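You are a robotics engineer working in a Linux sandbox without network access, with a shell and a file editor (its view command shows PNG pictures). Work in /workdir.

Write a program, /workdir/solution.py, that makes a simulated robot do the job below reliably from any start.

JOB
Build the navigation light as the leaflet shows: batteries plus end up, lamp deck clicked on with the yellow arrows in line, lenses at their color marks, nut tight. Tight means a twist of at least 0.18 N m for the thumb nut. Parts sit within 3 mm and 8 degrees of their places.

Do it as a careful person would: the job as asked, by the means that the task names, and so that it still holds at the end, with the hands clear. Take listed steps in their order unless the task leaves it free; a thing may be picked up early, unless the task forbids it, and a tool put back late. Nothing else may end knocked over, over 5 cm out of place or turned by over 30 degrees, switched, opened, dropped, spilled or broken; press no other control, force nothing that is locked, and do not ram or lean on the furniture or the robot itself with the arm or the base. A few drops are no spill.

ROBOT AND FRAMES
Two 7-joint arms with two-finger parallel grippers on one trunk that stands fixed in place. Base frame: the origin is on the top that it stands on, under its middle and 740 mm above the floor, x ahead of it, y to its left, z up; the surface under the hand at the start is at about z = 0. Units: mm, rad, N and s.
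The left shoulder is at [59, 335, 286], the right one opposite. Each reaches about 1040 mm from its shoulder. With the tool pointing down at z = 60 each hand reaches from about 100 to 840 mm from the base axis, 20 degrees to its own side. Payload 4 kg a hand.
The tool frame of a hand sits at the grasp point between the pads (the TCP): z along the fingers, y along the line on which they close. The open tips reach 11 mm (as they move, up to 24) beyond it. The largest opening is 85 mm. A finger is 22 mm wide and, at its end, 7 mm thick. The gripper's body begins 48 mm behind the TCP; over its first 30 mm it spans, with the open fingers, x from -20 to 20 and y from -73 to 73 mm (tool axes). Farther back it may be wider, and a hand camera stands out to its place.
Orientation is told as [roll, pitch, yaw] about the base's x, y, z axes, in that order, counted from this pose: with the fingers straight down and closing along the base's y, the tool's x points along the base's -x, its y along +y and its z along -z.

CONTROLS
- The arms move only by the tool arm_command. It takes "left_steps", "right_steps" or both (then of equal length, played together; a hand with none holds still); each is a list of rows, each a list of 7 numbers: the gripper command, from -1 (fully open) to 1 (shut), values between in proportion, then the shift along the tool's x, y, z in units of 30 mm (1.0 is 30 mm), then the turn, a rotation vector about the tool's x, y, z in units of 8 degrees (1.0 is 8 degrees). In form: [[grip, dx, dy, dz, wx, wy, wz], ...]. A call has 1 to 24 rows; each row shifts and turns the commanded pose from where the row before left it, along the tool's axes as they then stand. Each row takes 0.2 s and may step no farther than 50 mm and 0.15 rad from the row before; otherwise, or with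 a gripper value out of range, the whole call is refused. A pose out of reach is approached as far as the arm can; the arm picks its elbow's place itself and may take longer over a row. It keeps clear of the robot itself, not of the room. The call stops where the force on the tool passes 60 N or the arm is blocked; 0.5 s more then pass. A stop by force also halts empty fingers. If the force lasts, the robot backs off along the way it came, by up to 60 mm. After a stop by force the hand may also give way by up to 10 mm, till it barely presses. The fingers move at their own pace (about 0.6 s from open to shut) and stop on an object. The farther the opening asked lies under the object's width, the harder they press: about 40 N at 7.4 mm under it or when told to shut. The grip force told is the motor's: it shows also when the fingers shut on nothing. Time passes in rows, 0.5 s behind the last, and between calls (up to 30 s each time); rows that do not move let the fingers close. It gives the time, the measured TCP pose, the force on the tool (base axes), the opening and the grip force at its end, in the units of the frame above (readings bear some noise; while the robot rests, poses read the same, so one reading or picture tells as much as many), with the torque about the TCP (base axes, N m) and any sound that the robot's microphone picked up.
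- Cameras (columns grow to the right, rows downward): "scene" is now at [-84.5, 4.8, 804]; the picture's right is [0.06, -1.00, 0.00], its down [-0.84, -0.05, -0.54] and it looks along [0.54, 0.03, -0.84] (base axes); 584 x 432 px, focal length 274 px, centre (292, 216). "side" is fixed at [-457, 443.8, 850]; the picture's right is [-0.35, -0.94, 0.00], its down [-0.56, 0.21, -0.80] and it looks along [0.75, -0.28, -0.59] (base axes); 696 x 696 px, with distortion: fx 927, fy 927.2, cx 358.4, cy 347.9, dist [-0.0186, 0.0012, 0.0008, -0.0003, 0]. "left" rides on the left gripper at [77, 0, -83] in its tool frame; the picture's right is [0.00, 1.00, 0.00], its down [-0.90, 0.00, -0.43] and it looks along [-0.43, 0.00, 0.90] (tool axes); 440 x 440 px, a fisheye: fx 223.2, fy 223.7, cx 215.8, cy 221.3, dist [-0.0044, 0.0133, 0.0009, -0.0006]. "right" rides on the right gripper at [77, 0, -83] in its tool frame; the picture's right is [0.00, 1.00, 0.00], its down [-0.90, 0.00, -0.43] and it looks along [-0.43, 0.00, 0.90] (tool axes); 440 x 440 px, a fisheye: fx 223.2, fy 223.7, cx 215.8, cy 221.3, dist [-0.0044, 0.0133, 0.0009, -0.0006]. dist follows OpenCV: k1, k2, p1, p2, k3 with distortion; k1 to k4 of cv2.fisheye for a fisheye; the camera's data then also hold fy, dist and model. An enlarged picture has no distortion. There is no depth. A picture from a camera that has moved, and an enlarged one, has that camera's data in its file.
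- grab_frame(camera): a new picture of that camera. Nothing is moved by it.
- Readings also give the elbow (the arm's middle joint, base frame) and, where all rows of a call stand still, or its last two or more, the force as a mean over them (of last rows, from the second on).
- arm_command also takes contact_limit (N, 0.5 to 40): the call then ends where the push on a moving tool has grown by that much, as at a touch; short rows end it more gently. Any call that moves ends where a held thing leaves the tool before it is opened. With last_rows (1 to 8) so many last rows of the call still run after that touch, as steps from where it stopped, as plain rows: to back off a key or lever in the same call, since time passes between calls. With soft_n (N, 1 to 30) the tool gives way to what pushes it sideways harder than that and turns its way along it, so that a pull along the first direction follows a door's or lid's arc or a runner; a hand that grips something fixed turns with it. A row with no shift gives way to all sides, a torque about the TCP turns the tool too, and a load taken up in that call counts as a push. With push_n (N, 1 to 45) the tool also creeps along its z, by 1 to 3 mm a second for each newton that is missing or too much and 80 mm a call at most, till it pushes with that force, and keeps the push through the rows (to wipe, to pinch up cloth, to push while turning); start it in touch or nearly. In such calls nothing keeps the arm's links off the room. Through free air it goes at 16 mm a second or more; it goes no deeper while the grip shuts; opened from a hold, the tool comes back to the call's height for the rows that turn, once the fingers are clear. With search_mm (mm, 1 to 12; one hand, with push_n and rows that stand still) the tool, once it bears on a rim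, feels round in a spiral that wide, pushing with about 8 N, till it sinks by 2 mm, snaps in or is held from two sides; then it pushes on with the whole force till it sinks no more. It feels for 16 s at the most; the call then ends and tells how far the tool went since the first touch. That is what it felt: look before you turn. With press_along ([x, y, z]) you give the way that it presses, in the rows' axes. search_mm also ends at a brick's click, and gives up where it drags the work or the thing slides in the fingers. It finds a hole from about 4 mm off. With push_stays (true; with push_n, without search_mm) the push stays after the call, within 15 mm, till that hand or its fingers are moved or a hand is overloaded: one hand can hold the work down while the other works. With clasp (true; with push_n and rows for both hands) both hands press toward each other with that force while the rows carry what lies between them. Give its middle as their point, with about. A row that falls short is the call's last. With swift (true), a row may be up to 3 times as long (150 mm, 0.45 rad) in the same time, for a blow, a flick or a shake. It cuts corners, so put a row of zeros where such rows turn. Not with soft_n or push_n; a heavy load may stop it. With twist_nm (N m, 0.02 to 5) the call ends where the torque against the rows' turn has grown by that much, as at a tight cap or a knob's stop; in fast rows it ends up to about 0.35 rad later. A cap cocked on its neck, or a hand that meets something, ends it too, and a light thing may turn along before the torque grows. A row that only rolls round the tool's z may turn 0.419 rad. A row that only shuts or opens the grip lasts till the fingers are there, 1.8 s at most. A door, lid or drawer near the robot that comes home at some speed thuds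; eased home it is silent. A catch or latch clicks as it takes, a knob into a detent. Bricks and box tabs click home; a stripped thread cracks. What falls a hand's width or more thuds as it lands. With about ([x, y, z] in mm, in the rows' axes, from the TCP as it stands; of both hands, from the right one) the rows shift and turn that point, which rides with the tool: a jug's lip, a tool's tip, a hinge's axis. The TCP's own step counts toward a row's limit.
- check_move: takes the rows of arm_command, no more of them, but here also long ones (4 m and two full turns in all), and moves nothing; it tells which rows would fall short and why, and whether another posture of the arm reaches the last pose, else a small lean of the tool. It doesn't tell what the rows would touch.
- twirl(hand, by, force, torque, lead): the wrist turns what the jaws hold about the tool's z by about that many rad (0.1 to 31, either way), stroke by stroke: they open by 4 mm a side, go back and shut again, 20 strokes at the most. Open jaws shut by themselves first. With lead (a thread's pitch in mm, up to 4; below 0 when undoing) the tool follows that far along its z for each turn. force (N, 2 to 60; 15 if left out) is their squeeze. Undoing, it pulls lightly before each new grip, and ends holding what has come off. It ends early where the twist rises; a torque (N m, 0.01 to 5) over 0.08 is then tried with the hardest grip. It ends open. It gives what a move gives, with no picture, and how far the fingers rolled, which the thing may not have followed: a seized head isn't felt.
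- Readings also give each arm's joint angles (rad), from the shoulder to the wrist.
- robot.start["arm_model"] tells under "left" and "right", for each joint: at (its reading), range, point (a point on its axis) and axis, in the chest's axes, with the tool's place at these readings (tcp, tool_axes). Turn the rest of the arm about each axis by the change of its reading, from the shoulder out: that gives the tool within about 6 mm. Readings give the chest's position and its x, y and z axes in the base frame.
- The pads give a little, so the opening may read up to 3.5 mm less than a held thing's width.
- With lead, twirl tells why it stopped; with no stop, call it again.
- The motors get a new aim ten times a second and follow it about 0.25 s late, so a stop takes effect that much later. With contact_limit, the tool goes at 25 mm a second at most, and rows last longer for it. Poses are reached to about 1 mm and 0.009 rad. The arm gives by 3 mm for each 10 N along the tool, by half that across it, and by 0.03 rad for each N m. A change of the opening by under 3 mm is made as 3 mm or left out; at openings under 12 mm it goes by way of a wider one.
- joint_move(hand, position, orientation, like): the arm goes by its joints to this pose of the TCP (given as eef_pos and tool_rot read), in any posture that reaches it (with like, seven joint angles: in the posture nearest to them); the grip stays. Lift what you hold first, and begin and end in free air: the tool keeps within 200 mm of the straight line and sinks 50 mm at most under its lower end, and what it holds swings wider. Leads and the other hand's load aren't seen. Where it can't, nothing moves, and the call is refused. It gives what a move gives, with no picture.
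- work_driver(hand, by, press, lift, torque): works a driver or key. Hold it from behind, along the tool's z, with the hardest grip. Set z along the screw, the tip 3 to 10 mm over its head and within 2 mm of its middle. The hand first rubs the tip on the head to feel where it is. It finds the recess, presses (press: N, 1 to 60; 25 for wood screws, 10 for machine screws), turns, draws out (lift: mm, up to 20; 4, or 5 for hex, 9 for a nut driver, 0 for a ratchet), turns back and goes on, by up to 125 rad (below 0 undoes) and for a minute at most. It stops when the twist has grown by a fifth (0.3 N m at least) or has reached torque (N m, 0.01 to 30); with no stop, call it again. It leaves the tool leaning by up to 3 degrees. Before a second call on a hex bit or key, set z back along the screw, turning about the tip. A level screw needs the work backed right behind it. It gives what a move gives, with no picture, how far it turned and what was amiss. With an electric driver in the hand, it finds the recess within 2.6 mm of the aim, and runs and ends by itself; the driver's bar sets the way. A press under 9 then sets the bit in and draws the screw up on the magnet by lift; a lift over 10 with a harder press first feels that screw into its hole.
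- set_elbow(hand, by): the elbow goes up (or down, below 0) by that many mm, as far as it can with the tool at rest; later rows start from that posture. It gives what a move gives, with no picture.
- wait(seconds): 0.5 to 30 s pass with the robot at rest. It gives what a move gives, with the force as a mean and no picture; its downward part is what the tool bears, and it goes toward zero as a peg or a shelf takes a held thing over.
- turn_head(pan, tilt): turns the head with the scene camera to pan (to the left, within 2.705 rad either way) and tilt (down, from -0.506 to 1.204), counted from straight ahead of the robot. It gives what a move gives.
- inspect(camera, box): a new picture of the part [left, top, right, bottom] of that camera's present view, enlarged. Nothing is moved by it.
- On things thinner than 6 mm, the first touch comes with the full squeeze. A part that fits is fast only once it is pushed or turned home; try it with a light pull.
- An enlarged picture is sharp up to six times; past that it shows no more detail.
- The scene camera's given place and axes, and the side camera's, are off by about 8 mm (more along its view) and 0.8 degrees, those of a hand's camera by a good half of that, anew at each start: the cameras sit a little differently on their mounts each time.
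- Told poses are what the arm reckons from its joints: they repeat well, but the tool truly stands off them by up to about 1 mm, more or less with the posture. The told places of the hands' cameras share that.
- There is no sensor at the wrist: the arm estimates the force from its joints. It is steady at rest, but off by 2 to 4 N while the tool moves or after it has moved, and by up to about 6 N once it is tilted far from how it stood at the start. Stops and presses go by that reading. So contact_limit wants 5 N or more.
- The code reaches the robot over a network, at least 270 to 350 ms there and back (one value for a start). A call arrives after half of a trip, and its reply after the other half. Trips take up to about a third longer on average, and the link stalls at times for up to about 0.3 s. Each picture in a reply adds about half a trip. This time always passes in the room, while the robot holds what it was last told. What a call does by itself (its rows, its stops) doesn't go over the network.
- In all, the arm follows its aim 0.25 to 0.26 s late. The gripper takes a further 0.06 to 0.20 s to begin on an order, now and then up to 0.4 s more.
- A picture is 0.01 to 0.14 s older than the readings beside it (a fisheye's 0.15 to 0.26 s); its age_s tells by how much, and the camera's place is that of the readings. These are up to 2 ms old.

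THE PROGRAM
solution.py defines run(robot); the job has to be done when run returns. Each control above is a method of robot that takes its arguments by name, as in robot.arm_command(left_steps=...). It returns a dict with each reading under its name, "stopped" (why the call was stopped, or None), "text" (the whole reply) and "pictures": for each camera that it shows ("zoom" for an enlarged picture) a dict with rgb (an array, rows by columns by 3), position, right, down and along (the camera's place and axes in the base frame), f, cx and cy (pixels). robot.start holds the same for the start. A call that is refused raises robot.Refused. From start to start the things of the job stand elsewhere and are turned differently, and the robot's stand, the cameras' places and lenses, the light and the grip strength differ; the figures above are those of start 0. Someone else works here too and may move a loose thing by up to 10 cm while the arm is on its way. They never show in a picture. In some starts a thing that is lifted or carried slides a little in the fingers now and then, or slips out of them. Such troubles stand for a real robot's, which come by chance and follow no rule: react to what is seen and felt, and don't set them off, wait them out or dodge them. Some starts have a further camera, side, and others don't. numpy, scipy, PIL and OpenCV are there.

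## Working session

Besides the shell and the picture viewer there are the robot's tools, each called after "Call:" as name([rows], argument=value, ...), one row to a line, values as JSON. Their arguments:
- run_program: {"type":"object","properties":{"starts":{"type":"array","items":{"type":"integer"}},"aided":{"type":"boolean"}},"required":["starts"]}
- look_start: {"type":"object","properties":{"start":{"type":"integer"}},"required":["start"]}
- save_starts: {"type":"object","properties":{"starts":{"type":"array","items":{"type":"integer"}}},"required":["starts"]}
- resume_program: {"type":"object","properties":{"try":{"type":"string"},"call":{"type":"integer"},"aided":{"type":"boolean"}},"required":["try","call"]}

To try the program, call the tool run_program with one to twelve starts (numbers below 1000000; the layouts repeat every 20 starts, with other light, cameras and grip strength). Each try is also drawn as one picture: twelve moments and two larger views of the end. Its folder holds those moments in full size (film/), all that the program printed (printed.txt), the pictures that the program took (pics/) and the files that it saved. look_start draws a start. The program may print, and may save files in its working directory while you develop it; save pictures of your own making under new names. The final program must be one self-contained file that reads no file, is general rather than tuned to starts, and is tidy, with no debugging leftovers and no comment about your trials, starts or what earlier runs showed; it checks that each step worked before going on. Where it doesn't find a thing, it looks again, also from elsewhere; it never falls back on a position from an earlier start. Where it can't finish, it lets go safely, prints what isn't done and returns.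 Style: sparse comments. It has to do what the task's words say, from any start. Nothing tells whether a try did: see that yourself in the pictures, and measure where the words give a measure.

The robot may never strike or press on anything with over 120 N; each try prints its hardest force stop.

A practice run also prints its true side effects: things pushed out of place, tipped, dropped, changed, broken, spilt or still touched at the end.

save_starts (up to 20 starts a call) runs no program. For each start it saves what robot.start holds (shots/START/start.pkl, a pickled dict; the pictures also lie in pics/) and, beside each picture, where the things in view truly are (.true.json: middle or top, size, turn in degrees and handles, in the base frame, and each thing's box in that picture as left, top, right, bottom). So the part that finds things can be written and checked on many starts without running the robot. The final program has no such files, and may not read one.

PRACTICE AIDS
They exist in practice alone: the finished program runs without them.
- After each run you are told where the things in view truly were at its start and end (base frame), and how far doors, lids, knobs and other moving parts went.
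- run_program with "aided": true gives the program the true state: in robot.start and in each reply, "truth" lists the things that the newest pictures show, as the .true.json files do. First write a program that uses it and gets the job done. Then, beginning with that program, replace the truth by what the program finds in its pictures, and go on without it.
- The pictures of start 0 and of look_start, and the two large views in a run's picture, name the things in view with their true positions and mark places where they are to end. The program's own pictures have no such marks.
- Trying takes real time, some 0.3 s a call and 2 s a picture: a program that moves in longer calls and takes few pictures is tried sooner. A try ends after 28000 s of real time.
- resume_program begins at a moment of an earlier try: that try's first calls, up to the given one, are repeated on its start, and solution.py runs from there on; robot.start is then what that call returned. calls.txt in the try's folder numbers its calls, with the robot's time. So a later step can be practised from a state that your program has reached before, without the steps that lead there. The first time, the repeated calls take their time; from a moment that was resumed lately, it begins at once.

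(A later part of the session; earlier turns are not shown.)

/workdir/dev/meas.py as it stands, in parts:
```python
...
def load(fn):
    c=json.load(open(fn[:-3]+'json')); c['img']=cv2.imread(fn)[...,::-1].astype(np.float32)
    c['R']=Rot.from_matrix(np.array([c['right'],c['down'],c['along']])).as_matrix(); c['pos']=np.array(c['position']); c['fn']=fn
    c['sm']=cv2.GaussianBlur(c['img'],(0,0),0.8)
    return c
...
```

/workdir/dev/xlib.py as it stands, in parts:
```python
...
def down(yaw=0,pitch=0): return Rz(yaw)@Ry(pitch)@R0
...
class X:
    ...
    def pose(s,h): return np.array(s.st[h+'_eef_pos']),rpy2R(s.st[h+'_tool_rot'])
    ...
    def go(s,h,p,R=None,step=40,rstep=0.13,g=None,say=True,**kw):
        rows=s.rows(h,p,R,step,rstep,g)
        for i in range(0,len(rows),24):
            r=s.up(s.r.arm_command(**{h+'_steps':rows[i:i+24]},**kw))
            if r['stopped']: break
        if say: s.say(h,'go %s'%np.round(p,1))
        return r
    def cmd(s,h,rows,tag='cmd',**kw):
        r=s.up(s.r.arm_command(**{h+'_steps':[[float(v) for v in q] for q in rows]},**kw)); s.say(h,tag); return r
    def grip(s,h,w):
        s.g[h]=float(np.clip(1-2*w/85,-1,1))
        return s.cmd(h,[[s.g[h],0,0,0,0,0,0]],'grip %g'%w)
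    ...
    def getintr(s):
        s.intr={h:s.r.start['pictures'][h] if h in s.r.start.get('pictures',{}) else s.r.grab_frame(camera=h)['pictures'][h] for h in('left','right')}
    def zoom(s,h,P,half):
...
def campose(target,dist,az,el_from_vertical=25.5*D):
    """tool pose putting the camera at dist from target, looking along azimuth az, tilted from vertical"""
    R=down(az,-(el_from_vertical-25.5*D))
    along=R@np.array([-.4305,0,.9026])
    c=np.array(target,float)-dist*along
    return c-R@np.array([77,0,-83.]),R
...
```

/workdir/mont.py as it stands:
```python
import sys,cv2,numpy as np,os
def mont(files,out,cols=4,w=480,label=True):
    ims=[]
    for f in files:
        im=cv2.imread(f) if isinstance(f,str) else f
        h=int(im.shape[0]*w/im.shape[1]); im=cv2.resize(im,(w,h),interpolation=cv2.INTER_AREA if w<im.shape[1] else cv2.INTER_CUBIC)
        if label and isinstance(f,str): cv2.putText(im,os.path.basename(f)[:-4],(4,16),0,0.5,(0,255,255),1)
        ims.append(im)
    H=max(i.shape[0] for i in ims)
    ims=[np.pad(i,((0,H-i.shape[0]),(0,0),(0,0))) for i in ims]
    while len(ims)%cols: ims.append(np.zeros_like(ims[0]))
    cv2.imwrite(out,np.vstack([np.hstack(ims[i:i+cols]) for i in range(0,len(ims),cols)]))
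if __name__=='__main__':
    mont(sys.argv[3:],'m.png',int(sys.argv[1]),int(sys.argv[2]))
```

View /workdir/m.png

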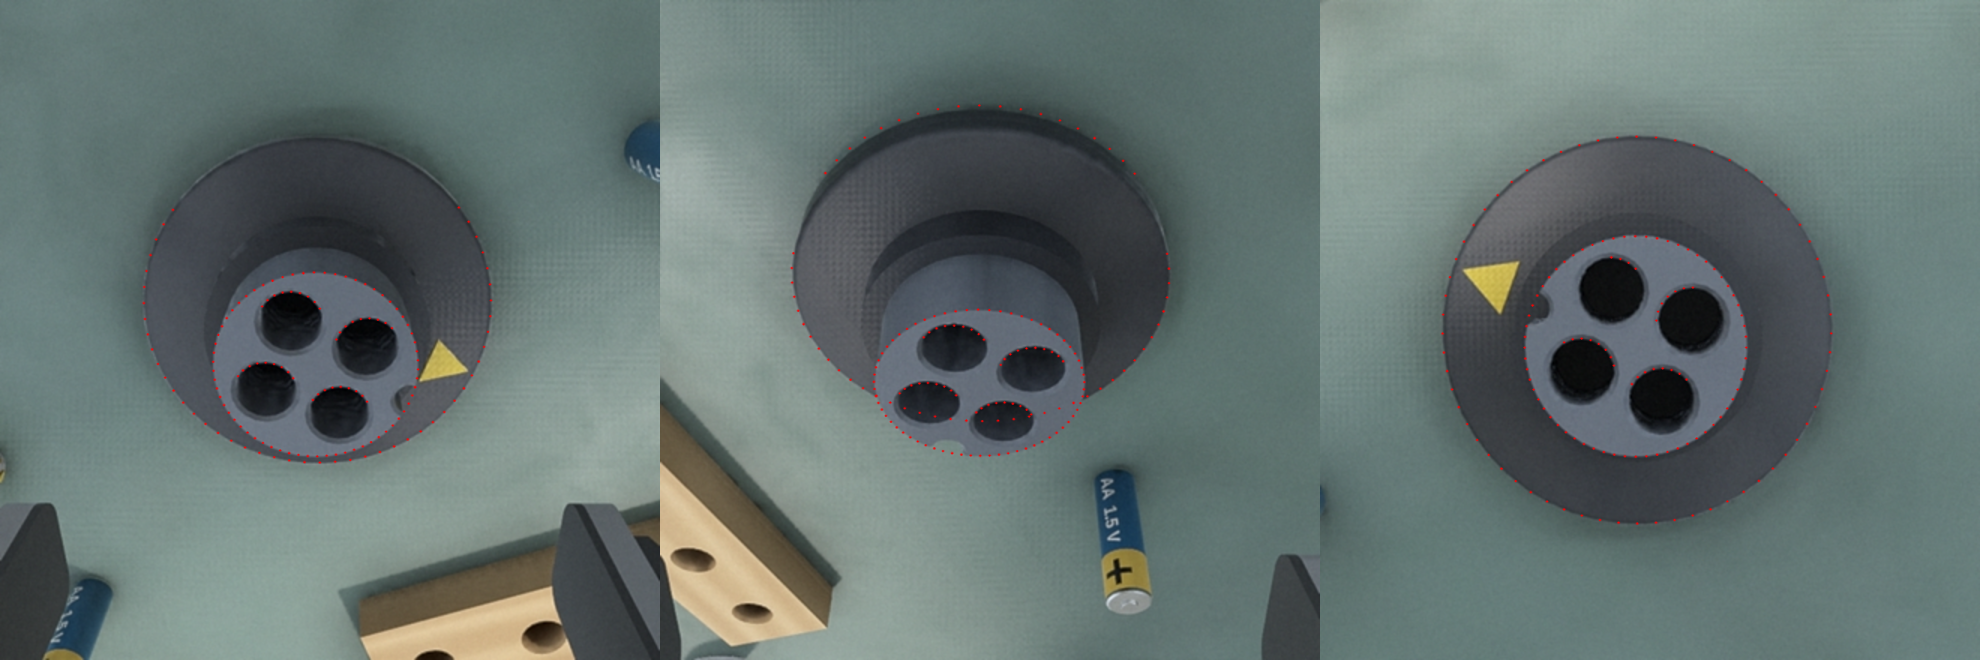

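```bash
cd /workdir; sed -i 's/^        print(f"\[{t\[.clock.\]}\]/        log(f"[{t['"'"'clock'"'"']}]/; s/^    print(.   want.*; return r$/    return r/' dev/xlib.py; cat >> dev/xlib.py <<'EOF'
def log(*a):
    print(*a,file=open('log.txt','a'))
def toolR(z,x):
    z=np.array(z,float);z/=np.linalg.norm(z);x=np.array(x,float);x-=z*(x@z);x/=np.linalg.norm(x)
    return np.c_[x,np.cross(z,x),z]
EOF
grep -n "log(" dev/xlib.py | cut -c1-80
cat > dev/x3.py <<'EOF'
def run(robot):
    x=X(robot); x.getintr()
    h='left'
    def views(h,c,half,lst):
        for az,el,dist in lst:
            p,R=campose(c,dist,az*D,el*D)
            x.go(h,p,R); x.zoom(h,c,max(37,int(223*half/dist)))
    x.jq('left',[380,200,200],down(-60*D))
    views(h,[496,74,18],35,((-60,10,190),(-60,45,190),(-130,45,190)))
    views(h,[490,291,18],35,((-130,10,190),(-130,45,190),(-60,45,190)))
    x.jq('left',[330,250,330],down(-90*D))
    h='right'
    x.jq(h,[330,-150,200],down(0))
    views(h,[444,-13,4],35,((0,10,190),(0,45,190)))
    views(h,[296,-11,10],15,((0,45,190),(0,5,170)))
    views(h,[255,-87,25],30,((0,45,190),))
    views(h,[285,-175,8],35,((0,5,170),(0,45,190)))
    views(h,[426,-258,8],15,((0,5,170),(0,45,190)))
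    # deck
    a=np.array([np.cos(-126*D),np.sin(-126*D),0]); c=np.array([167,-182,31.])-a*27
    R=toolR([0,0,-1],a)
    x.jq(h,c+[0,0,120],R); x.zoom(h,c+a*20,80)
    x.go(h,c+[0,0,5],R,step=20); x.grip(h,0); x.zoom(h,c+a*30,110)
    x.go(h,c+[0,0,220],R)
    c=np.array([330,-40,280.])
    R=toolR([0,1,-1],[0,1,1]); x.jq(h,c,R); c=c+R[:,2]*5
    a=R[:,0]
    views('left',c+a*25,45,((-90,45,190),(-90,15,190),(-50,50,190),(-130,60,190)))
    R=toolR([0,1,-1],[0,-1,-1]); x.jq('left',[330,300,330],down(-90*D)); x.jq(h,c,R)
    views('left',c+a*25,45,((-90,45,190),(-90,25,190)))
EOF
cat dev/xlib.py dev/x3.py > solution.py
```

```text
59:        log(f"[{t['clock']}] {h[0]} {tag}: p{t[h+'_eef_pos']} r{t[h+'_tool_ro
108:def log(*a):
```

Call:
run_program(starts=[2], aided=true)

```text
start 2: the program ran to its end; ended at 131 s after 54 calls; force stops 0; side effects: none; picture: runs/005_start2/film.png
truly, at the start (base frame, mm): light base middle [284.0, 115.0, 22.0], turned -40.0 degrees; battery middle [271.0, 216.0, 25.0], turned -79.0 degrees; battery middle [543.0, 392.0, 25.0], turned -130.0 degrees; battery middle [360.0, -2.0, 25.0], turned -171.0 degrees; battery middle [255.0, -87.0, 25.0], turned 13.0 degrees; seal ring middle [444.0, -13.0, 4.0], turned 73.0 degrees; lamp ring middle [296.0, -11.0, 10.0], turned -86.0 degrees; lens segment middle [496.0, 74.0, 18.0], turned 127.0 degrees; lens segment middle [530.0, 224.0, 18.0], turned 38.0 degrees; lens segment middle [490.0, 291.0, 18.0], turned -69.0 degrees; lid middle [285.0, -175.0, 8.0], turned 19.0 degrees; lamp deck middle [167.0, -182.0, 32.0], turned -36.0 degrees; thumb nut middle [426.0, -258.0, 8.0], turned -48.0 degrees; cell block middle [420.0, 168.0, 9.0], turned -90.0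 degrees; navigation light leaflet middle [651.0, -92.0, 133.0], turned -92.0 degrees
truly, at the end (base frame, mm): light base middle [284.0, 115.0, 22.0], turned -40.0 degrees; battery middle [271.0, 216.0, 25.0], turned -79.0 degrees; battery middle [543.0, 392.0, 25.0], turned -130.0 degrees; battery middle [360.0, -2.0, 25.0], turned -171.0 degrees; battery middle [255.0, -87.0, 25.0], turned 13.0 degrees; seal ring middle [444.0, -13.0, 4.0], turned 73.0 degrees; lamp ring middle [296.0, -11.0, 10.0], turned -86.0 degrees; lens segment middle [496.0, 74.0, 18.0], turned 127.0 degrees; lens segment middle [530.0, 224.0, 18.0], turned 38.0 degrees; lens segment middle [490.0, 291.0, 18.0], turned -69.0 degrees; lid middle [285.0, -175.0, 8.0], turned 19.0 degrees; lamp deck middle [167.0, -182.0, 32.0], turned -36.0 degrees; thumb nut middle [426.0, -258.0, 8.0], turned -48.0 degrees; cell block middle [420.0, 168.0, 9.0], turned -90.0 degrees; navigation light leaflet middle [651.0, -92.0, 133.0], turned -92.0 degrees
```

```bash
cd /workdir; d=$(ls -d runs/* | tail -1); ls $d; tail -18 $d/log.txt | cut -c1-200; python3 mont.py 6 330 $d/pics/*zoom.png
```

```text
calls.txt
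film
film.png
log.txt
pics
printed.txt
solution.py
[50.1] r go [220.9 -87.  106.8]: p[220.6, -86.8, 106.4] r[0.007, -0.335, -0.007] F[0.7, 0.1, -0.6] T[-0.07, 0.22, -0.08] w85.3 gf0.2  
[53.1] r go [ 313.2 -175.    72.6]: p[314.4, -175.4, 73.7] r[-0.002, 0.358, -0.002] F[0.7, 0.0, 0.4] T[-0.24, 0.43, 0.22] w85.3 gf0.1  
[56.0] r go [ 250.9 -175.    89.8]: p[266.9, -174.8, 85.3] r[-0.007, -0.164, 0.0] F[0.7, -0.6, 0.4] T[0.12, 0.02, 0.12] w85.3 gf0.1  
[58.8] r go [ 454.2 -258.    72.6]: p[454.9, -256.8, 73.7] r[0.01, 0.356, 0.003] F[0.3, -0.1, -0.1] T[-0.21, 0.31, 0.21] w85.3 gf0.0  
[61.4] r go [ 391.9 -258.    89.8]: p[391.3, -258.5, 89.2] r[-0.007, -0.342, 0.007] F[0.2, -0.8, -0.5] T[-0.01, 0.11, 0.17] w85.3 gf0.1  
[78.5] r jm: p[183.0, -160.7, 150.6] r[-0.002, 0.002, 0.948] F[0.8, -0.3, 0.3] T[0.04, 0.24, 0.19] w85.3 gf0.0  
[80.6] r go [ 182.9 -160.2   36. ]: p[183.1, -160.8, 110.4] r[-0.005, 0.005, 0.948] F[0.6, -1.1, 0.7] T[0.14, 0.15, 0.08] w85.3 gf0.0  
[82.2] r grip 0: p[183.0, -161.0, 110.3] r[-0.005, 0.005, 0.948] F[0.6, -1.0, 0.8] T[0.13, 0.15, 0.08] w0.0 gf30.5  
[84.3] r go [ 182.9 -160.2  251. ]: p[183.4, -160.6, 149.9] r[-0.002, 0.002, 0.948] F[0.5, -0.7, -1.1] T[-0.09, 0.16, 0.1] w0.0 gf30.5  
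[99.9] r jm: p[329.6, -39.9, 280.1] r[-0.005, 0.784, -1.574] F[0.6, -0.6, 0.7] T[-0.18, 0.14, 0.02] w0.0 gf30.7  
[102.6] l go [330.   15.3 376. ]: p[328.1, 16.2, 375.6] r[-0.003, -0.337, -1.576] F[-0.7, 0.4, -0.6] T[0.04, -0.47, 0.04] w85.3 gf0.0  
[104.9] l go [330.  -30.2 382. ]: p[330.2, -30.1, 382.0] r[0.004, 0.183, -1.565] F[-0.9, 0.8, 0.9] T[0.06, -0.04, 0.02] w85.3 gf0.0  
[109.1] l go [303.6  12.7 372.7]: p[304.0, 12.3, 372.1] r[-0.004, -0.424, -0.873] F[-0.6, -0.5, 0.3] T[0.2, -0.12, 0.17] w85.3 gf0.0  
[113.4] l go [364.8  22.6 364.4]: p[364.7, 22.0, 365.2] r[0.002, -0.604, -2.269] F[-2.2, 0.0, 1.1] T[0.03, -0.59, 0.09] w85.3 gf0.0  
[116.4] l jm: p[329.9, 300.0, 330.3] r[0.0, -0.002, -1.569] F[-1.0, -0.1, -0.5] T[0.35, -0.51, -0.06] w85.3 gf0.0  
[126.4] r jm: p[329.9, -36.7, 276.3] r[-0.004, -0.789, 1.574] F[0.0, -0.8, 2.0] T[-0.33, 0.23, 0.11] w0.0 gf31.3  
[128.9] l go [330.   15.3 376. ]: p[329.5, 14.8, 375.5] r[0.002, -0.335, -1.569] F[-3.1, 0.9, -0.5] T[-0.01, -0.57, 0.01] w85.3 gf0.1  
[130.8] l go [330.  -14.8 382.7]: p[330.8, -14.5, 382.5] r[0.0, 0.007, -1.569] F[-0.9, -1.4, 0.4] T[0.34, -0.06, 0.01] w85.3 gf0.0  
```

View /workdir/m.png

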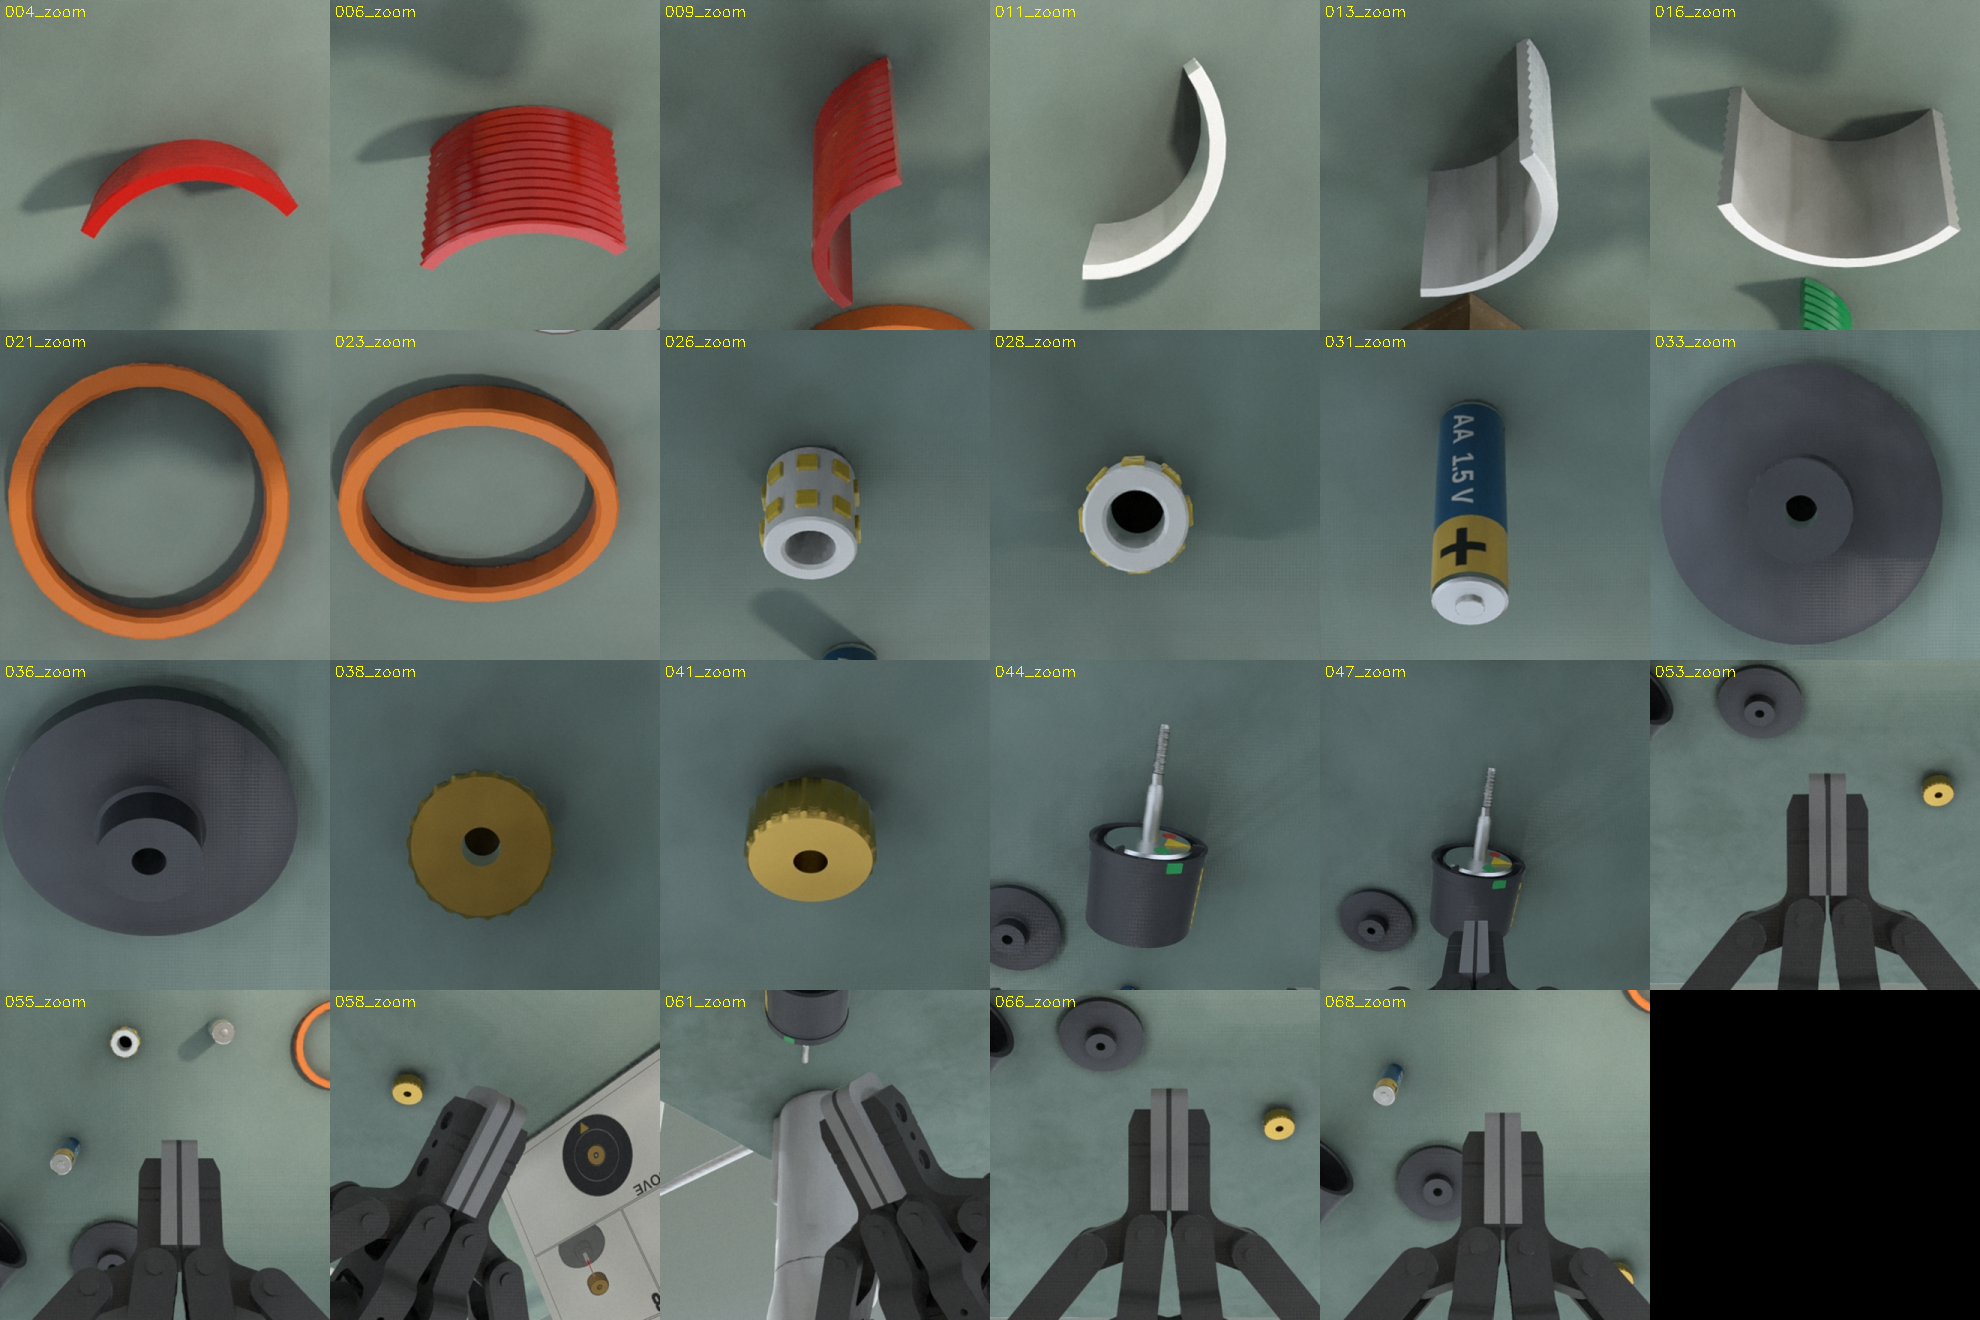

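```bash
cd /workdir; cat > dev/x4.py <<'EOF'
def run(robot):
    x=X(robot); x.getintr(); h='right'
    def J(): log('      ',x.st[h+'_joint angles'],x.st[h+'_elbow'])
    p=np.array([300,-200,200.]);R=down(-60*D)
    x.go(h,p,R);J()
    for i in range(3): x.go(h,p,R)
    for i in range(4): x.cmd(h,[[-1,.3/30,0,0,0,0,0]],'0.3x')
    x.cmd(h,[[-1,0,0,0,0,0,0]]*3,'rest')
    x.go(h,[183,-160,200],R);J()
    r=robot.check_move(right_steps=[[-1,0,0,1,0,0,0]]*5); log(r['text'][:600],[k for k in r])
    x.go(h,[183,-160,50],R,step=30);J()
    x.cmd(h,[[-1,0,0,-1,0,0,0]],'up30');J()
    x.cmd(h,[[-1,0,0,-1,0,0,0]],'up30');J()
    x.cmd(h,[[-1,0,0,-1,0,0,0]],'up30');J()
    x.go(h,[183,-160,250],R);J()
    x.go(h,[183,-160,250],R);J()
    x.go(h,[350,-200,250],R);J()
    x.go(h,[350,-200,250],down(-200*D),rstep=.14);J()
    x.cmd(h,[[-1,0,0,0,0,0,-.41/8/D]]*6,'roll');J()
    x.cmd(h,[[-1,0,0,0,0,0,0]],'rest');J()
    x.go(h,[350,0,250]);J()
    r=robot.check_move(right_steps=[[-1,*(x.pose(h)[1].T@[-1,0,0]),0,0,0]]*13); log(r['text'][:900])
    r=robot.check_move(right_steps=[[-1,*(x.pose(h)[1].T@[1,1.5,0]/3),0,0,0]]*16); log(r['text'][:900])
    for w in (40,20,14,9,5,9,0):
        x.grip(h,w)
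EOF
cat dev/xlib.py dev/x4.py > solution.py
```

```text
(no output)
```

Call:
run_program(starts=[2], aided=true)

```text
start 2: the program ran to its end; ended at 44 s after 31 calls; force stops 0; side effects: none; picture: runs/006_start2/film.png
truly, at the start (base frame, mm): light base middle [284.0, 115.0, 22.0], turned -40.0 degrees; battery middle [271.0, 216.0, 25.0], turned -79.0 degrees; battery middle [543.0, 392.0, 25.0], turned -130.0 degrees; battery middle [360.0, -2.0, 25.0], turned -171.0 degrees; battery middle [255.0, -87.0, 25.0], turned 13.0 degrees; seal ring middle [444.0, -13.0, 4.0], turned 73.0 degrees; lamp ring middle [296.0, -11.0, 10.0], turned -86.0 degrees; lens segment middle [496.0, 74.0, 18.0], turned 127.0 degrees; lens segment middle [530.0, 224.0, 18.0], turned 38.0 degrees; lens segment middle [490.0, 291.0, 18.0], turned -69.0 degrees; lid middle [285.0, -175.0, 8.0], turned 19.0 degrees; lamp deck middle [167.0, -182.0, 32.0], turned -36.0 degrees; thumb nut middle [426.0, -258.0, 8.0], turned -48.0 degrees; cell block middle [420.0, 168.0, 9.0], turned -90.0 degrees; navigation light leaflet middle [651.0, -92.0, 133.0], turned -92.0 degrees
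truly, at the end (base frame, mm): light base middle [284.0, 115.0, 22.0], turned -40.0 degrees; battery middle [271.0, 216.0, 25.0], turned -79.0 degrees; battery middle [543.0, 392.0, 25.0], turned -130.0 degrees; battery middle [360.0, -2.0, 25.0], turned -171.0 degrees; battery middle [255.0, -87.0, 25.0], turned 13.0 degrees; seal ring middle [444.0, -13.0, 4.0], turned 73.0 degrees; lamp ring middle [296.0, -11.0, 10.0], turned -86.0 degrees; lens segment middle [496.0, 74.0, 18.0], turned 127.0 degrees; lens segment middle [530.0, 224.0, 18.0], turned 38.0 degrees; lens segment middle [490.0, 291.0, 18.0], turned -69.0 degrees; lid middle [285.0, -175.0, 8.0], turned 19.0 degrees; lamp deck middle [167.0, -181.0, 31.0], turned -35.0 degrees; thumb nut middle [426.0, -258.0, 8.0], turned -48.0 degrees; cell block middle [420.0, 168.0, 9.0], turned -90.0 degrees; navigation light leaflet middle [651.0, -92.0, 133.0], turned -92.0 degrees
```

```bash
cd /workdir; d=$(ls -d runs/* | tail -1); cat $d/log.txt | sed 's/ F\[.*T\[[^]]*\]//' | cut -c1-700
```

```text
[2.5] r go [ 300. -200.  200.]: p[300.5, -200.3, 199.3] r[-0.002, 0.0, -1.049] w85.3 gf0.1  
       [-0.054, 0.099, -0.585, 2.164, 0.072, 0.897, 1.52] [98.0, -339.0, 705.1]
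[3.5] r go [ 300. -200.  200.]: p[299.6, -199.8, 200.4] r[-0.002, 0.0, -1.045] w85.3 gf0.0  
[4.5] r go [ 300. -200.  200.]: p[299.6, -200.1, 200.0] r[0.005, -0.004, -1.046] w85.3 gf0.1  
[5.5] r go [ 300. -200.  200.]: p[300.7, -200.1, 200.1] r[-0.001, 0.0, -1.046] w85.3 gf0.1  
[6.5] r 0.3x: p[300.7, -200.1, 200.1] r[-0.001, 0.0, -1.046] w85.3 gf0.1  
[7.5] r 0.3x: p[300.6, -198.8, 199.9] r[-0.001, 0.0, -1.046] w85.3 gf0.0  
[8.5] r 0.3x: p[300.6, -198.9, 199.8] r[-0.001, 0.0, -1.046] w85.3 gf0.1  
[9.5] r 0.3x: p[299.5, -198.9, 199.9] r[-0.001, 0.0, -1.046] w85.3 gf0.1  
[10.9] r rest: p[299.6, -198.9, 199.9] r[-0.001, 0.0, -1.046] w85.3 gf0.0  
[12.6] r go [ 183 -160  200]: p[182.6, -159.6, 200.0] r[0.0, 0.002, -1.046] w85.3 gf0.0  
       [0.108, -0.098, -0.745, 2.311, -0.087, 0.906, 1.299] [16.1, -342.0, 704.1]
right hand would fall short: row 4, 5 (row 4: joint 4 at its end (1 is at the shoulder); short by 6.0 mm and 0.0 rad; no clear posture reaches the last pose from here; it does with the tool turned by [-0.122, 0.227, 0.0] rad about the base axes) ['stopped', 'text', 'right hand would fall short', 'truth', 'pictures']
[16.4] r go [ 183 -160   50]: p[184.1, -158.6, 76.0] r[-0.005, -0.002, -1.052] w85.3 gf0.1  
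       [0.024, 0.916, -1.499, 2.527, 1.196, 1.011, -0.33] [389.9, -333.0, 547.1]
[17.4] r up30: p[184.0, -158.3, 106.8] r[-0.003, -0.003, -1.05] w85.3 gf0.0  
       [-0.056, 0.853, -1.623, 2.482, 1.044, 1.054, -0.213] [372.0, -359.0, 567.0]
[18.4] r up30: p[184.0, -158.6, 136.0] r[-0.003, -0.003, -1.052] w85.3 gf0.0  
       [-0.133, 0.826, -1.749, 2.431, 0.925, 1.129, -0.127] [360.9, -383.0, 576.1]
[19.4] r up30: p[184.4, -158.9, 166.2] r[-0.003, 0.0, -1.052] w85.3 gf0.0  
       [-0.206, 0.801, -1.864, 2.372, 0.822, 1.208, -0.051] [349.0, -404.1, 583.0]
[21.0] r go [ 183 -160  250]: p[183.1, -159.4, 249.9] r[-0.003, 0.0, -1.044] w85.3 gf0.1  
       [-0.325, 0.768, -2.117, 2.182, 0.639, 1.454, 0.065] [327.9, -436.9, 592.0]
[22.0] r go [ 183 -160  250]: p[183.3, -160.5, 249.6] r[-0.002, 0.0, -1.045] w85.3 gf0.0  
       [-0.328, 0.768, -2.119, 2.183, 0.637, 1.454, 0.063] [328.1, -438.0, 591.9]
[24.0] r go [ 350 -200  250]: p[349.7, -201.1, 249.8] r[0.002, 0.002, -1.054] w85.3 gf0.0  
       [-0.483, 1.042, -2.011, 1.936, 0.913, 1.733, 0.457] [371.9, -510.1, 502.9]
[28.4] r go [ 350 -200  250]: p[349.9, -199.3, 250.0] r[0.002, 0.003, 2.791] w85.3 gf0.1  
       [-0.667, 0.452, -1.485, 1.93, 0.487, 1.213, -1.344] [193.0, -448.9, 666.9]
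[31.1] r roll: p[350.0, -199.5, 250.7] r[0.002, -0.002, -1.025] w85.3 gf0.3  
       [-0.457, 1.068, -2.035, 1.934, 0.929, 1.768, 0.454] [381.9, -504.9, 493.8]
[32.1] r rest: p[350.0, -199.3, 250.4] r[0.0, -0.004, -1.03] w85.3 gf0.0  
       [-0.457, 1.065, -2.032, 1.934, 0.927, 1.766, 0.45] [382.2, -504.0, 495.2]
[33.9] r go [350   0 250]: p[349.9, 0.6, 251.0] r[-0.004, -0.007, -1.03] w85.3 gf0.1  
       [0.11, 0.979, -1.681, 1.564, 0.977, 1.674, 0.374] [405.1, -304.0, 526.2]
right hand would fall short: row 11, 12, 13 (row 11: the arm would meet the robot's body; short by 4.0 mm and 0.0 rad; no clear posture reaches the last pose from here)
right hand would fall short: row 11, 12, 13, 14, 15, 16 (row 11: the arm would meet the other arm; short by 18.0 mm and 0.0 rad; no clear posture reaches the last pose from here; it does with the tool turned by [0.506, -0.122, 0.0] rad about the base axes)
[35.9] r grip 40: p[349.9, 0.6, 250.9] r[0.0, -0.004, -1.03] w40.1 gf0.1  
[37.3] r grip 20: p[349.9, 0.6, 250.9] r[0.0, -0.004, -1.03] w20.1 gf0.0  
[38.5] r grip 14: p[349.9, 0.6, 250.9] r[0.0, -0.004, -1.03] w13.9 gf0.0  
[39.7] r grip 9: p[349.9, 0.6, 250.9] r[0.0, -0.004, -1.03] w9.9 gf0.0  
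[41.1] r grip 5: p[349.9, 0.6, 250.9] r[0.0, -0.004, -1.03] w4.8 gf0.0  
[42.3] r grip 9: p[349.8, 0.6, 250.9] r[0.0, -0.004, -1.03] w9.9 gf0.0  
[43.7] r grip 0: p[349.9, 0.6, 250.8] r[0.0, -0.004, -1.03] w0.0 gf34.3  
```

```bash
cd /workdir; cat > dev/top.py <<'EOF'
import pickle,numpy as np,cv2,sys
sys.path.insert(0,'/workdir'); import mont
ims=[]
for s in (0,5,6,8,9,14):
    p=pickle.load(open(f'/workdir/shots/{s}/start.pkl','rb'))['pictures']['scene']
    X,Y=np.meshgrid(np.arange(1100,-300,-3.),np.arange(900,-900,-3.),indexing='ij')
    d=np.stack([X,Y,0*X],-1)-p['position']; z=d@p['along']
    u=p['cx']+p['f']*(d@p['right'])/z; v=p['cy']+p['f']*(d@p['down'])/z
    im=cv2.remap(p['rgb'][...,::-1],u.astype('f4'),v.astype('f4'),cv2.INTER_CUBIC)
    for y in range(-800,900,200): cv2.line(im,(int((900-y)/3),0),(int((900-y)/3),500),(0,0,255),1); cv2.putText(im,str(y),(int((900-y)/3),12),0,.4,(255,0,0))
    for x in range(-200,1100,200): cv2.line(im,(0,int((1100-x)/3)),(600,int((1100-x)/3)),(0,0,255),1); cv2.putText(im,str(x),(0,int((1100-x)/3)),0,.4,(255,0,0))
    ims.append(im)
mont.mont(ims,'/workdir/m.png',3,600)
EOF
python3 dev/top.py
```

```text
(no output)
```

View /workdir/m.png

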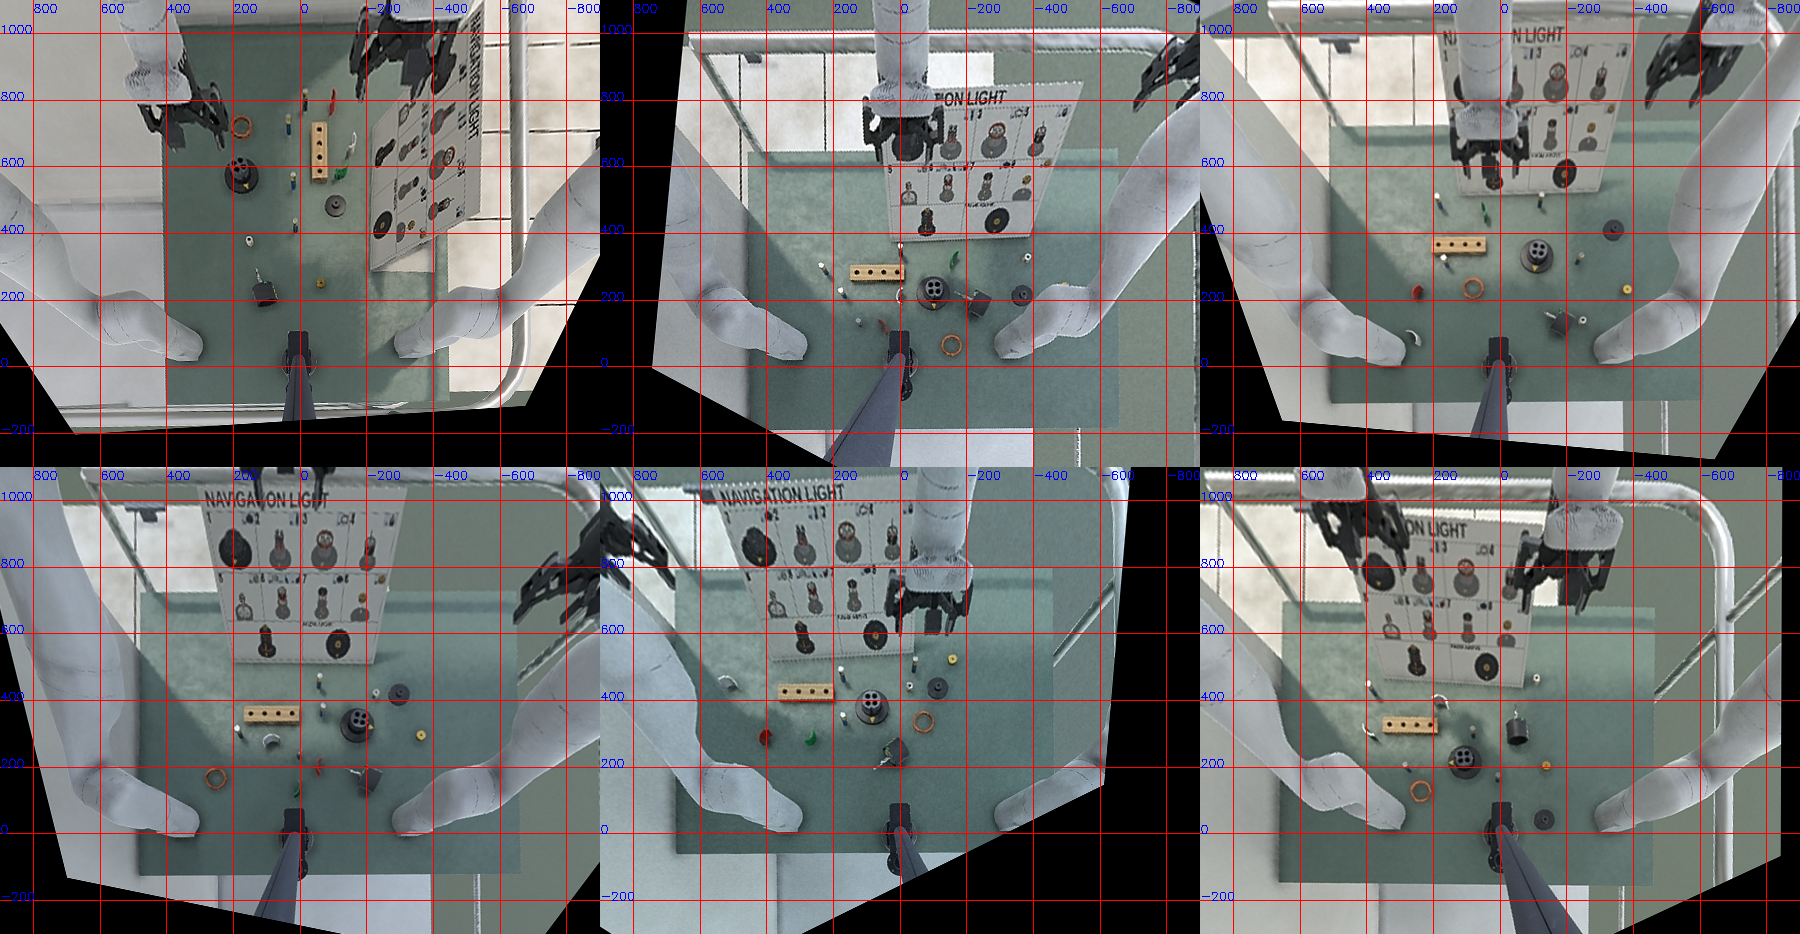

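```bash
cd /workdir; cat > dev/x5.py <<'EOF'
def run(robot):
    x=X(robot); x.getintr()
    def views(h,c,half,lst):
        for az,el,dist in lst:
            p,R=campose(c,dist,az*D,el*D)
            x.go(h,p,R); x.zoom(h,c,max(37,int(223*half/dist)))
    x.jq('right',[400,-340,450],down(-90*D))
    h='left'
    a=np.array([np.cos(-126*D),np.sin(-126*D),0]); c=np.array([167,-182,31.])-a*27
    R=toolR([0,0,-1],-a)
    x.jq(h,[300,0,250],down(-126*D))
    x.jq(h,c+[0,0,120],R); x.zoom(h,c+a*20,80)
    x.go(h,c+[0,0,5],R,step=20); x.grip(h,0); x.zoom(h,c+a*30,110)
    x.go(h,c+[0,0,220],R)
    c=np.array([300,0,220.])
    R=toolR([0,-1,0],[0,0,-1]); x.jq(h,c,R); x.zoom(h,c+[0,0,-20],100); c=c+R[:,2]*5
    x.jq('right',[330,-100,400],down(-90*D))
    views('right',c+[0,0,25],42,((-90,5,200),(-90,30,200),(-180,30,200),(-270,35,200),(-270,60,220)))
    x.jq('right',[330,-200,350],down(-270*D))
    # gripper silhouettes of the right hand, by the side and scene cameras
    r=robot.grab_frame(camera='side'); x.cam['side']=r['pictures']['side']
    ca=x.cam['side']['position']; log(ca)
    P=np.array([300,-150,250.]); d=ca-P; d[2]=0; d/=np.linalg.norm(d)
    for ax in (d,np.cross([0,0,1],d)):
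        v=(ca-P)/np.linalg.norm(ca-P); z=np.array([0,0,-1.]); z-=v*(z@v)
        R=toolR(z,v if ax is d else ax)
        x.jq('right',P,R)
        for w in (85,5):
            x.grip('right',w); x.zoom('side',P-R[:,2]*90,130)
    r=robot.turn_head(pan=0.8,tilt=-0.3); robot.grab_frame(camera='scene')
    r=robot.turn_head(pan=2.6,tilt=0.3); robot.grab_frame(camera='scene')
EOF
cat dev/xlib.py dev/x5.py > solution.py
```

```text
(no output)
```

Call:
run_program(starts=[2], aided=true)

```text
start 2: the program ran to its end; ended at 62 s after 37 calls; force stops 0; side effects: nl deck is still touched; picture: runs/007_start2/film.png
truly, at the start (base frame, mm): light base middle [284.0, 115.0, 22.0], turned -40.0 degrees; battery middle [271.0, 216.0, 25.0], turned -79.0 degrees; battery middle [543.0, 392.0, 25.0], turned -130.0 degrees; battery middle [360.0, -2.0, 25.0], turned -171.0 degrees; battery middle [255.0, -87.0, 25.0], turned 13.0 degrees; seal ring middle [444.0, -13.0, 4.0], turned 73.0 degrees; lamp ring middle [296.0, -11.0, 10.0], turned -86.0 degrees; lens segment middle [496.0, 74.0, 18.0], turned 127.0 degrees; lens segment middle [530.0, 224.0, 18.0], turned 38.0 degrees; lens segment middle [490.0, 291.0, 18.0], turned -69.0 degrees; lid middle [285.0, -175.0, 8.0], turned 19.0 degrees; lamp deck middle [167.0, -182.0, 32.0], turned -36.0 degrees; thumb nut middle [426.0, -258.0, 8.0], turned -48.0 degrees; cell block middle [420.0, 168.0, 9.0], turned -90.0 degrees; navigation light leaflet middle [651.0, -92.0, 133.0], turned -92.0 degrees
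truly, at the end (base frame, mm): light base middle [284.0, 115.0, 22.0], turned -40.0 degrees; battery middle [271.0, 216.0, 25.0], turned -79.0 degrees; battery middle [543.0, 392.0, 25.0], turned -130.0 degrees; battery middle [360.0, -2.0, 25.0], turned -171.0 degrees; battery middle [255.0, -87.0, 25.0], turned 13.0 degrees; seal ring middle [444.0, -13.0, 4.0], turned 73.0 degrees; lamp ring middle [296.0, -11.0, 10.0], turned -86.0 degrees; lens segment middle [496.0, 74.0, 18.0], turned 127.0 degrees; lens segment middle [530.0, 224.0, 18.0], turned 38.0 degrees; lens segment middle [490.0, 291.0, 18.0], turned -69.0 degrees; lid middle [285.0, -175.0, 8.0], turned 19.0 degrees; lamp deck middle [167.0, -181.0, 245.0], turned -30.0 degrees; thumb nut middle [426.0, -258.0, 8.0], turned -48.0 degrees; navigation light leaflet middle [651.0, -92.0, 133.0], turned -92.0 degrees
solution.py:103: UserWarning: Gimbal lock detected. Setting third angle to zero since it is not possible to uniquely determine all angles.
  try: r=s.jm(h,p,R,like=[float(v) for v in q])
REFUSED it found no way there; nothing moved [ 0.08  1.    0.    2.51 -1.65  1.6   0.37]
REFUSED it found no way there; nothing moved [ 1.38  0.05  0.    2.31  0.85  1.06 -2.21]
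REFUSED it found no way there; nothing moved [ 1.38  0.05  0.    2.31  0.85  1.06 -0.64]
```

```bash
cd /workdir; d=$(ls -d runs/* | tail -1); cat $d/log.txt | sed 's/ F\[.*T\[[^]]*\]//' | cut -c1-200; python3 mont.py 5 400 $d/pics/*zoom.png $(ls $d/pics/*scene.png | tail -2)
```

```text
[3.3] r jm: p[399.6, -340.3, 450.4] r[0.0, 0.003, -1.567] w85.3 gf0.1  
[17.1] l jm: p[299.6, -0.4, 250.0] r[-0.001, 0.002, -2.199] w85.3 gf0.0  
[19.3] l jm: p[182.6, -160.4, 150.7] r[0.0, 0.002, -2.201] w85.3 gf0.1  
[21.8] l go [ 182.9 -160.2   36. ]: p[183.0, -160.3, 35.6] r[-0.001, 0.002, -2.201] w85.3 gf0.1  
[23.7] l grip 0: p[182.8, -160.2, 37.0] r[0.0, 0.002, -2.201] w61.2 gf42.6  
[26.3] l go [ 182.9 -160.2  251. ]: p[183.4, -159.6, 251.4] r[0.002, -0.007, -2.196] w59.5 gf37.6  
[30.2] r jm: p[329.7, -99.4, 400.2] r[-0.002, 0.002, -1.565] w85.3 gf0.0  
[31.6] r go [300.  -30.6 339.5]: p[300.7, -31.0, 339.0] r[0.003, 0.353, -1.578] w85.3 gf0.2  
[33.8] r go [300.   11.7 341.5]: p[299.8, 11.4, 341.7] r[0.0, -0.079, -1.569] w85.3 gf0.0  
[37.7] r go [316.7  -5.  341.5]: p[317.1, -4.8, 340.8] r[-0.007, -0.077, 3.14] w85.3 gf0.0  
[41.5] r go [300.  -30.1 339.7]: p[300.1, -30.0, 339.8] r[0.0, -0.162, 1.575] w85.3 gf0.2  
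[43.6] r go [300.  -85.1 330.2]: p[303.0, -77.9, 335.2] r[0.028, -0.562, 1.508] w85.3 gf0.1  
[46.7] r jm: p[329.9, -200.2, 350.4] r[0.003, -0.002, 1.574] w85.3 gf0.1  
[ 855.  -317.8  755.8]
[48.5] r grip 85: p[330.0, -200.1, 350.4] r[0.002, -0.002, 1.574] w85.3 gf0.1  
[50.8] r grip 5: p[330.0, -200.1, 350.3] r[0.002, -0.002, 1.574] w5.4 gf0.0  
[53.4] r grip 85: p[329.9, -200.1, 350.2] r[0.002, -0.002, 1.574] w84.7 gf0.0  
[55.4] r grip 5: p[329.9, -200.1, 350.1] r[0.002, -0.002, 1.574] w5.4 gf0.2  
```

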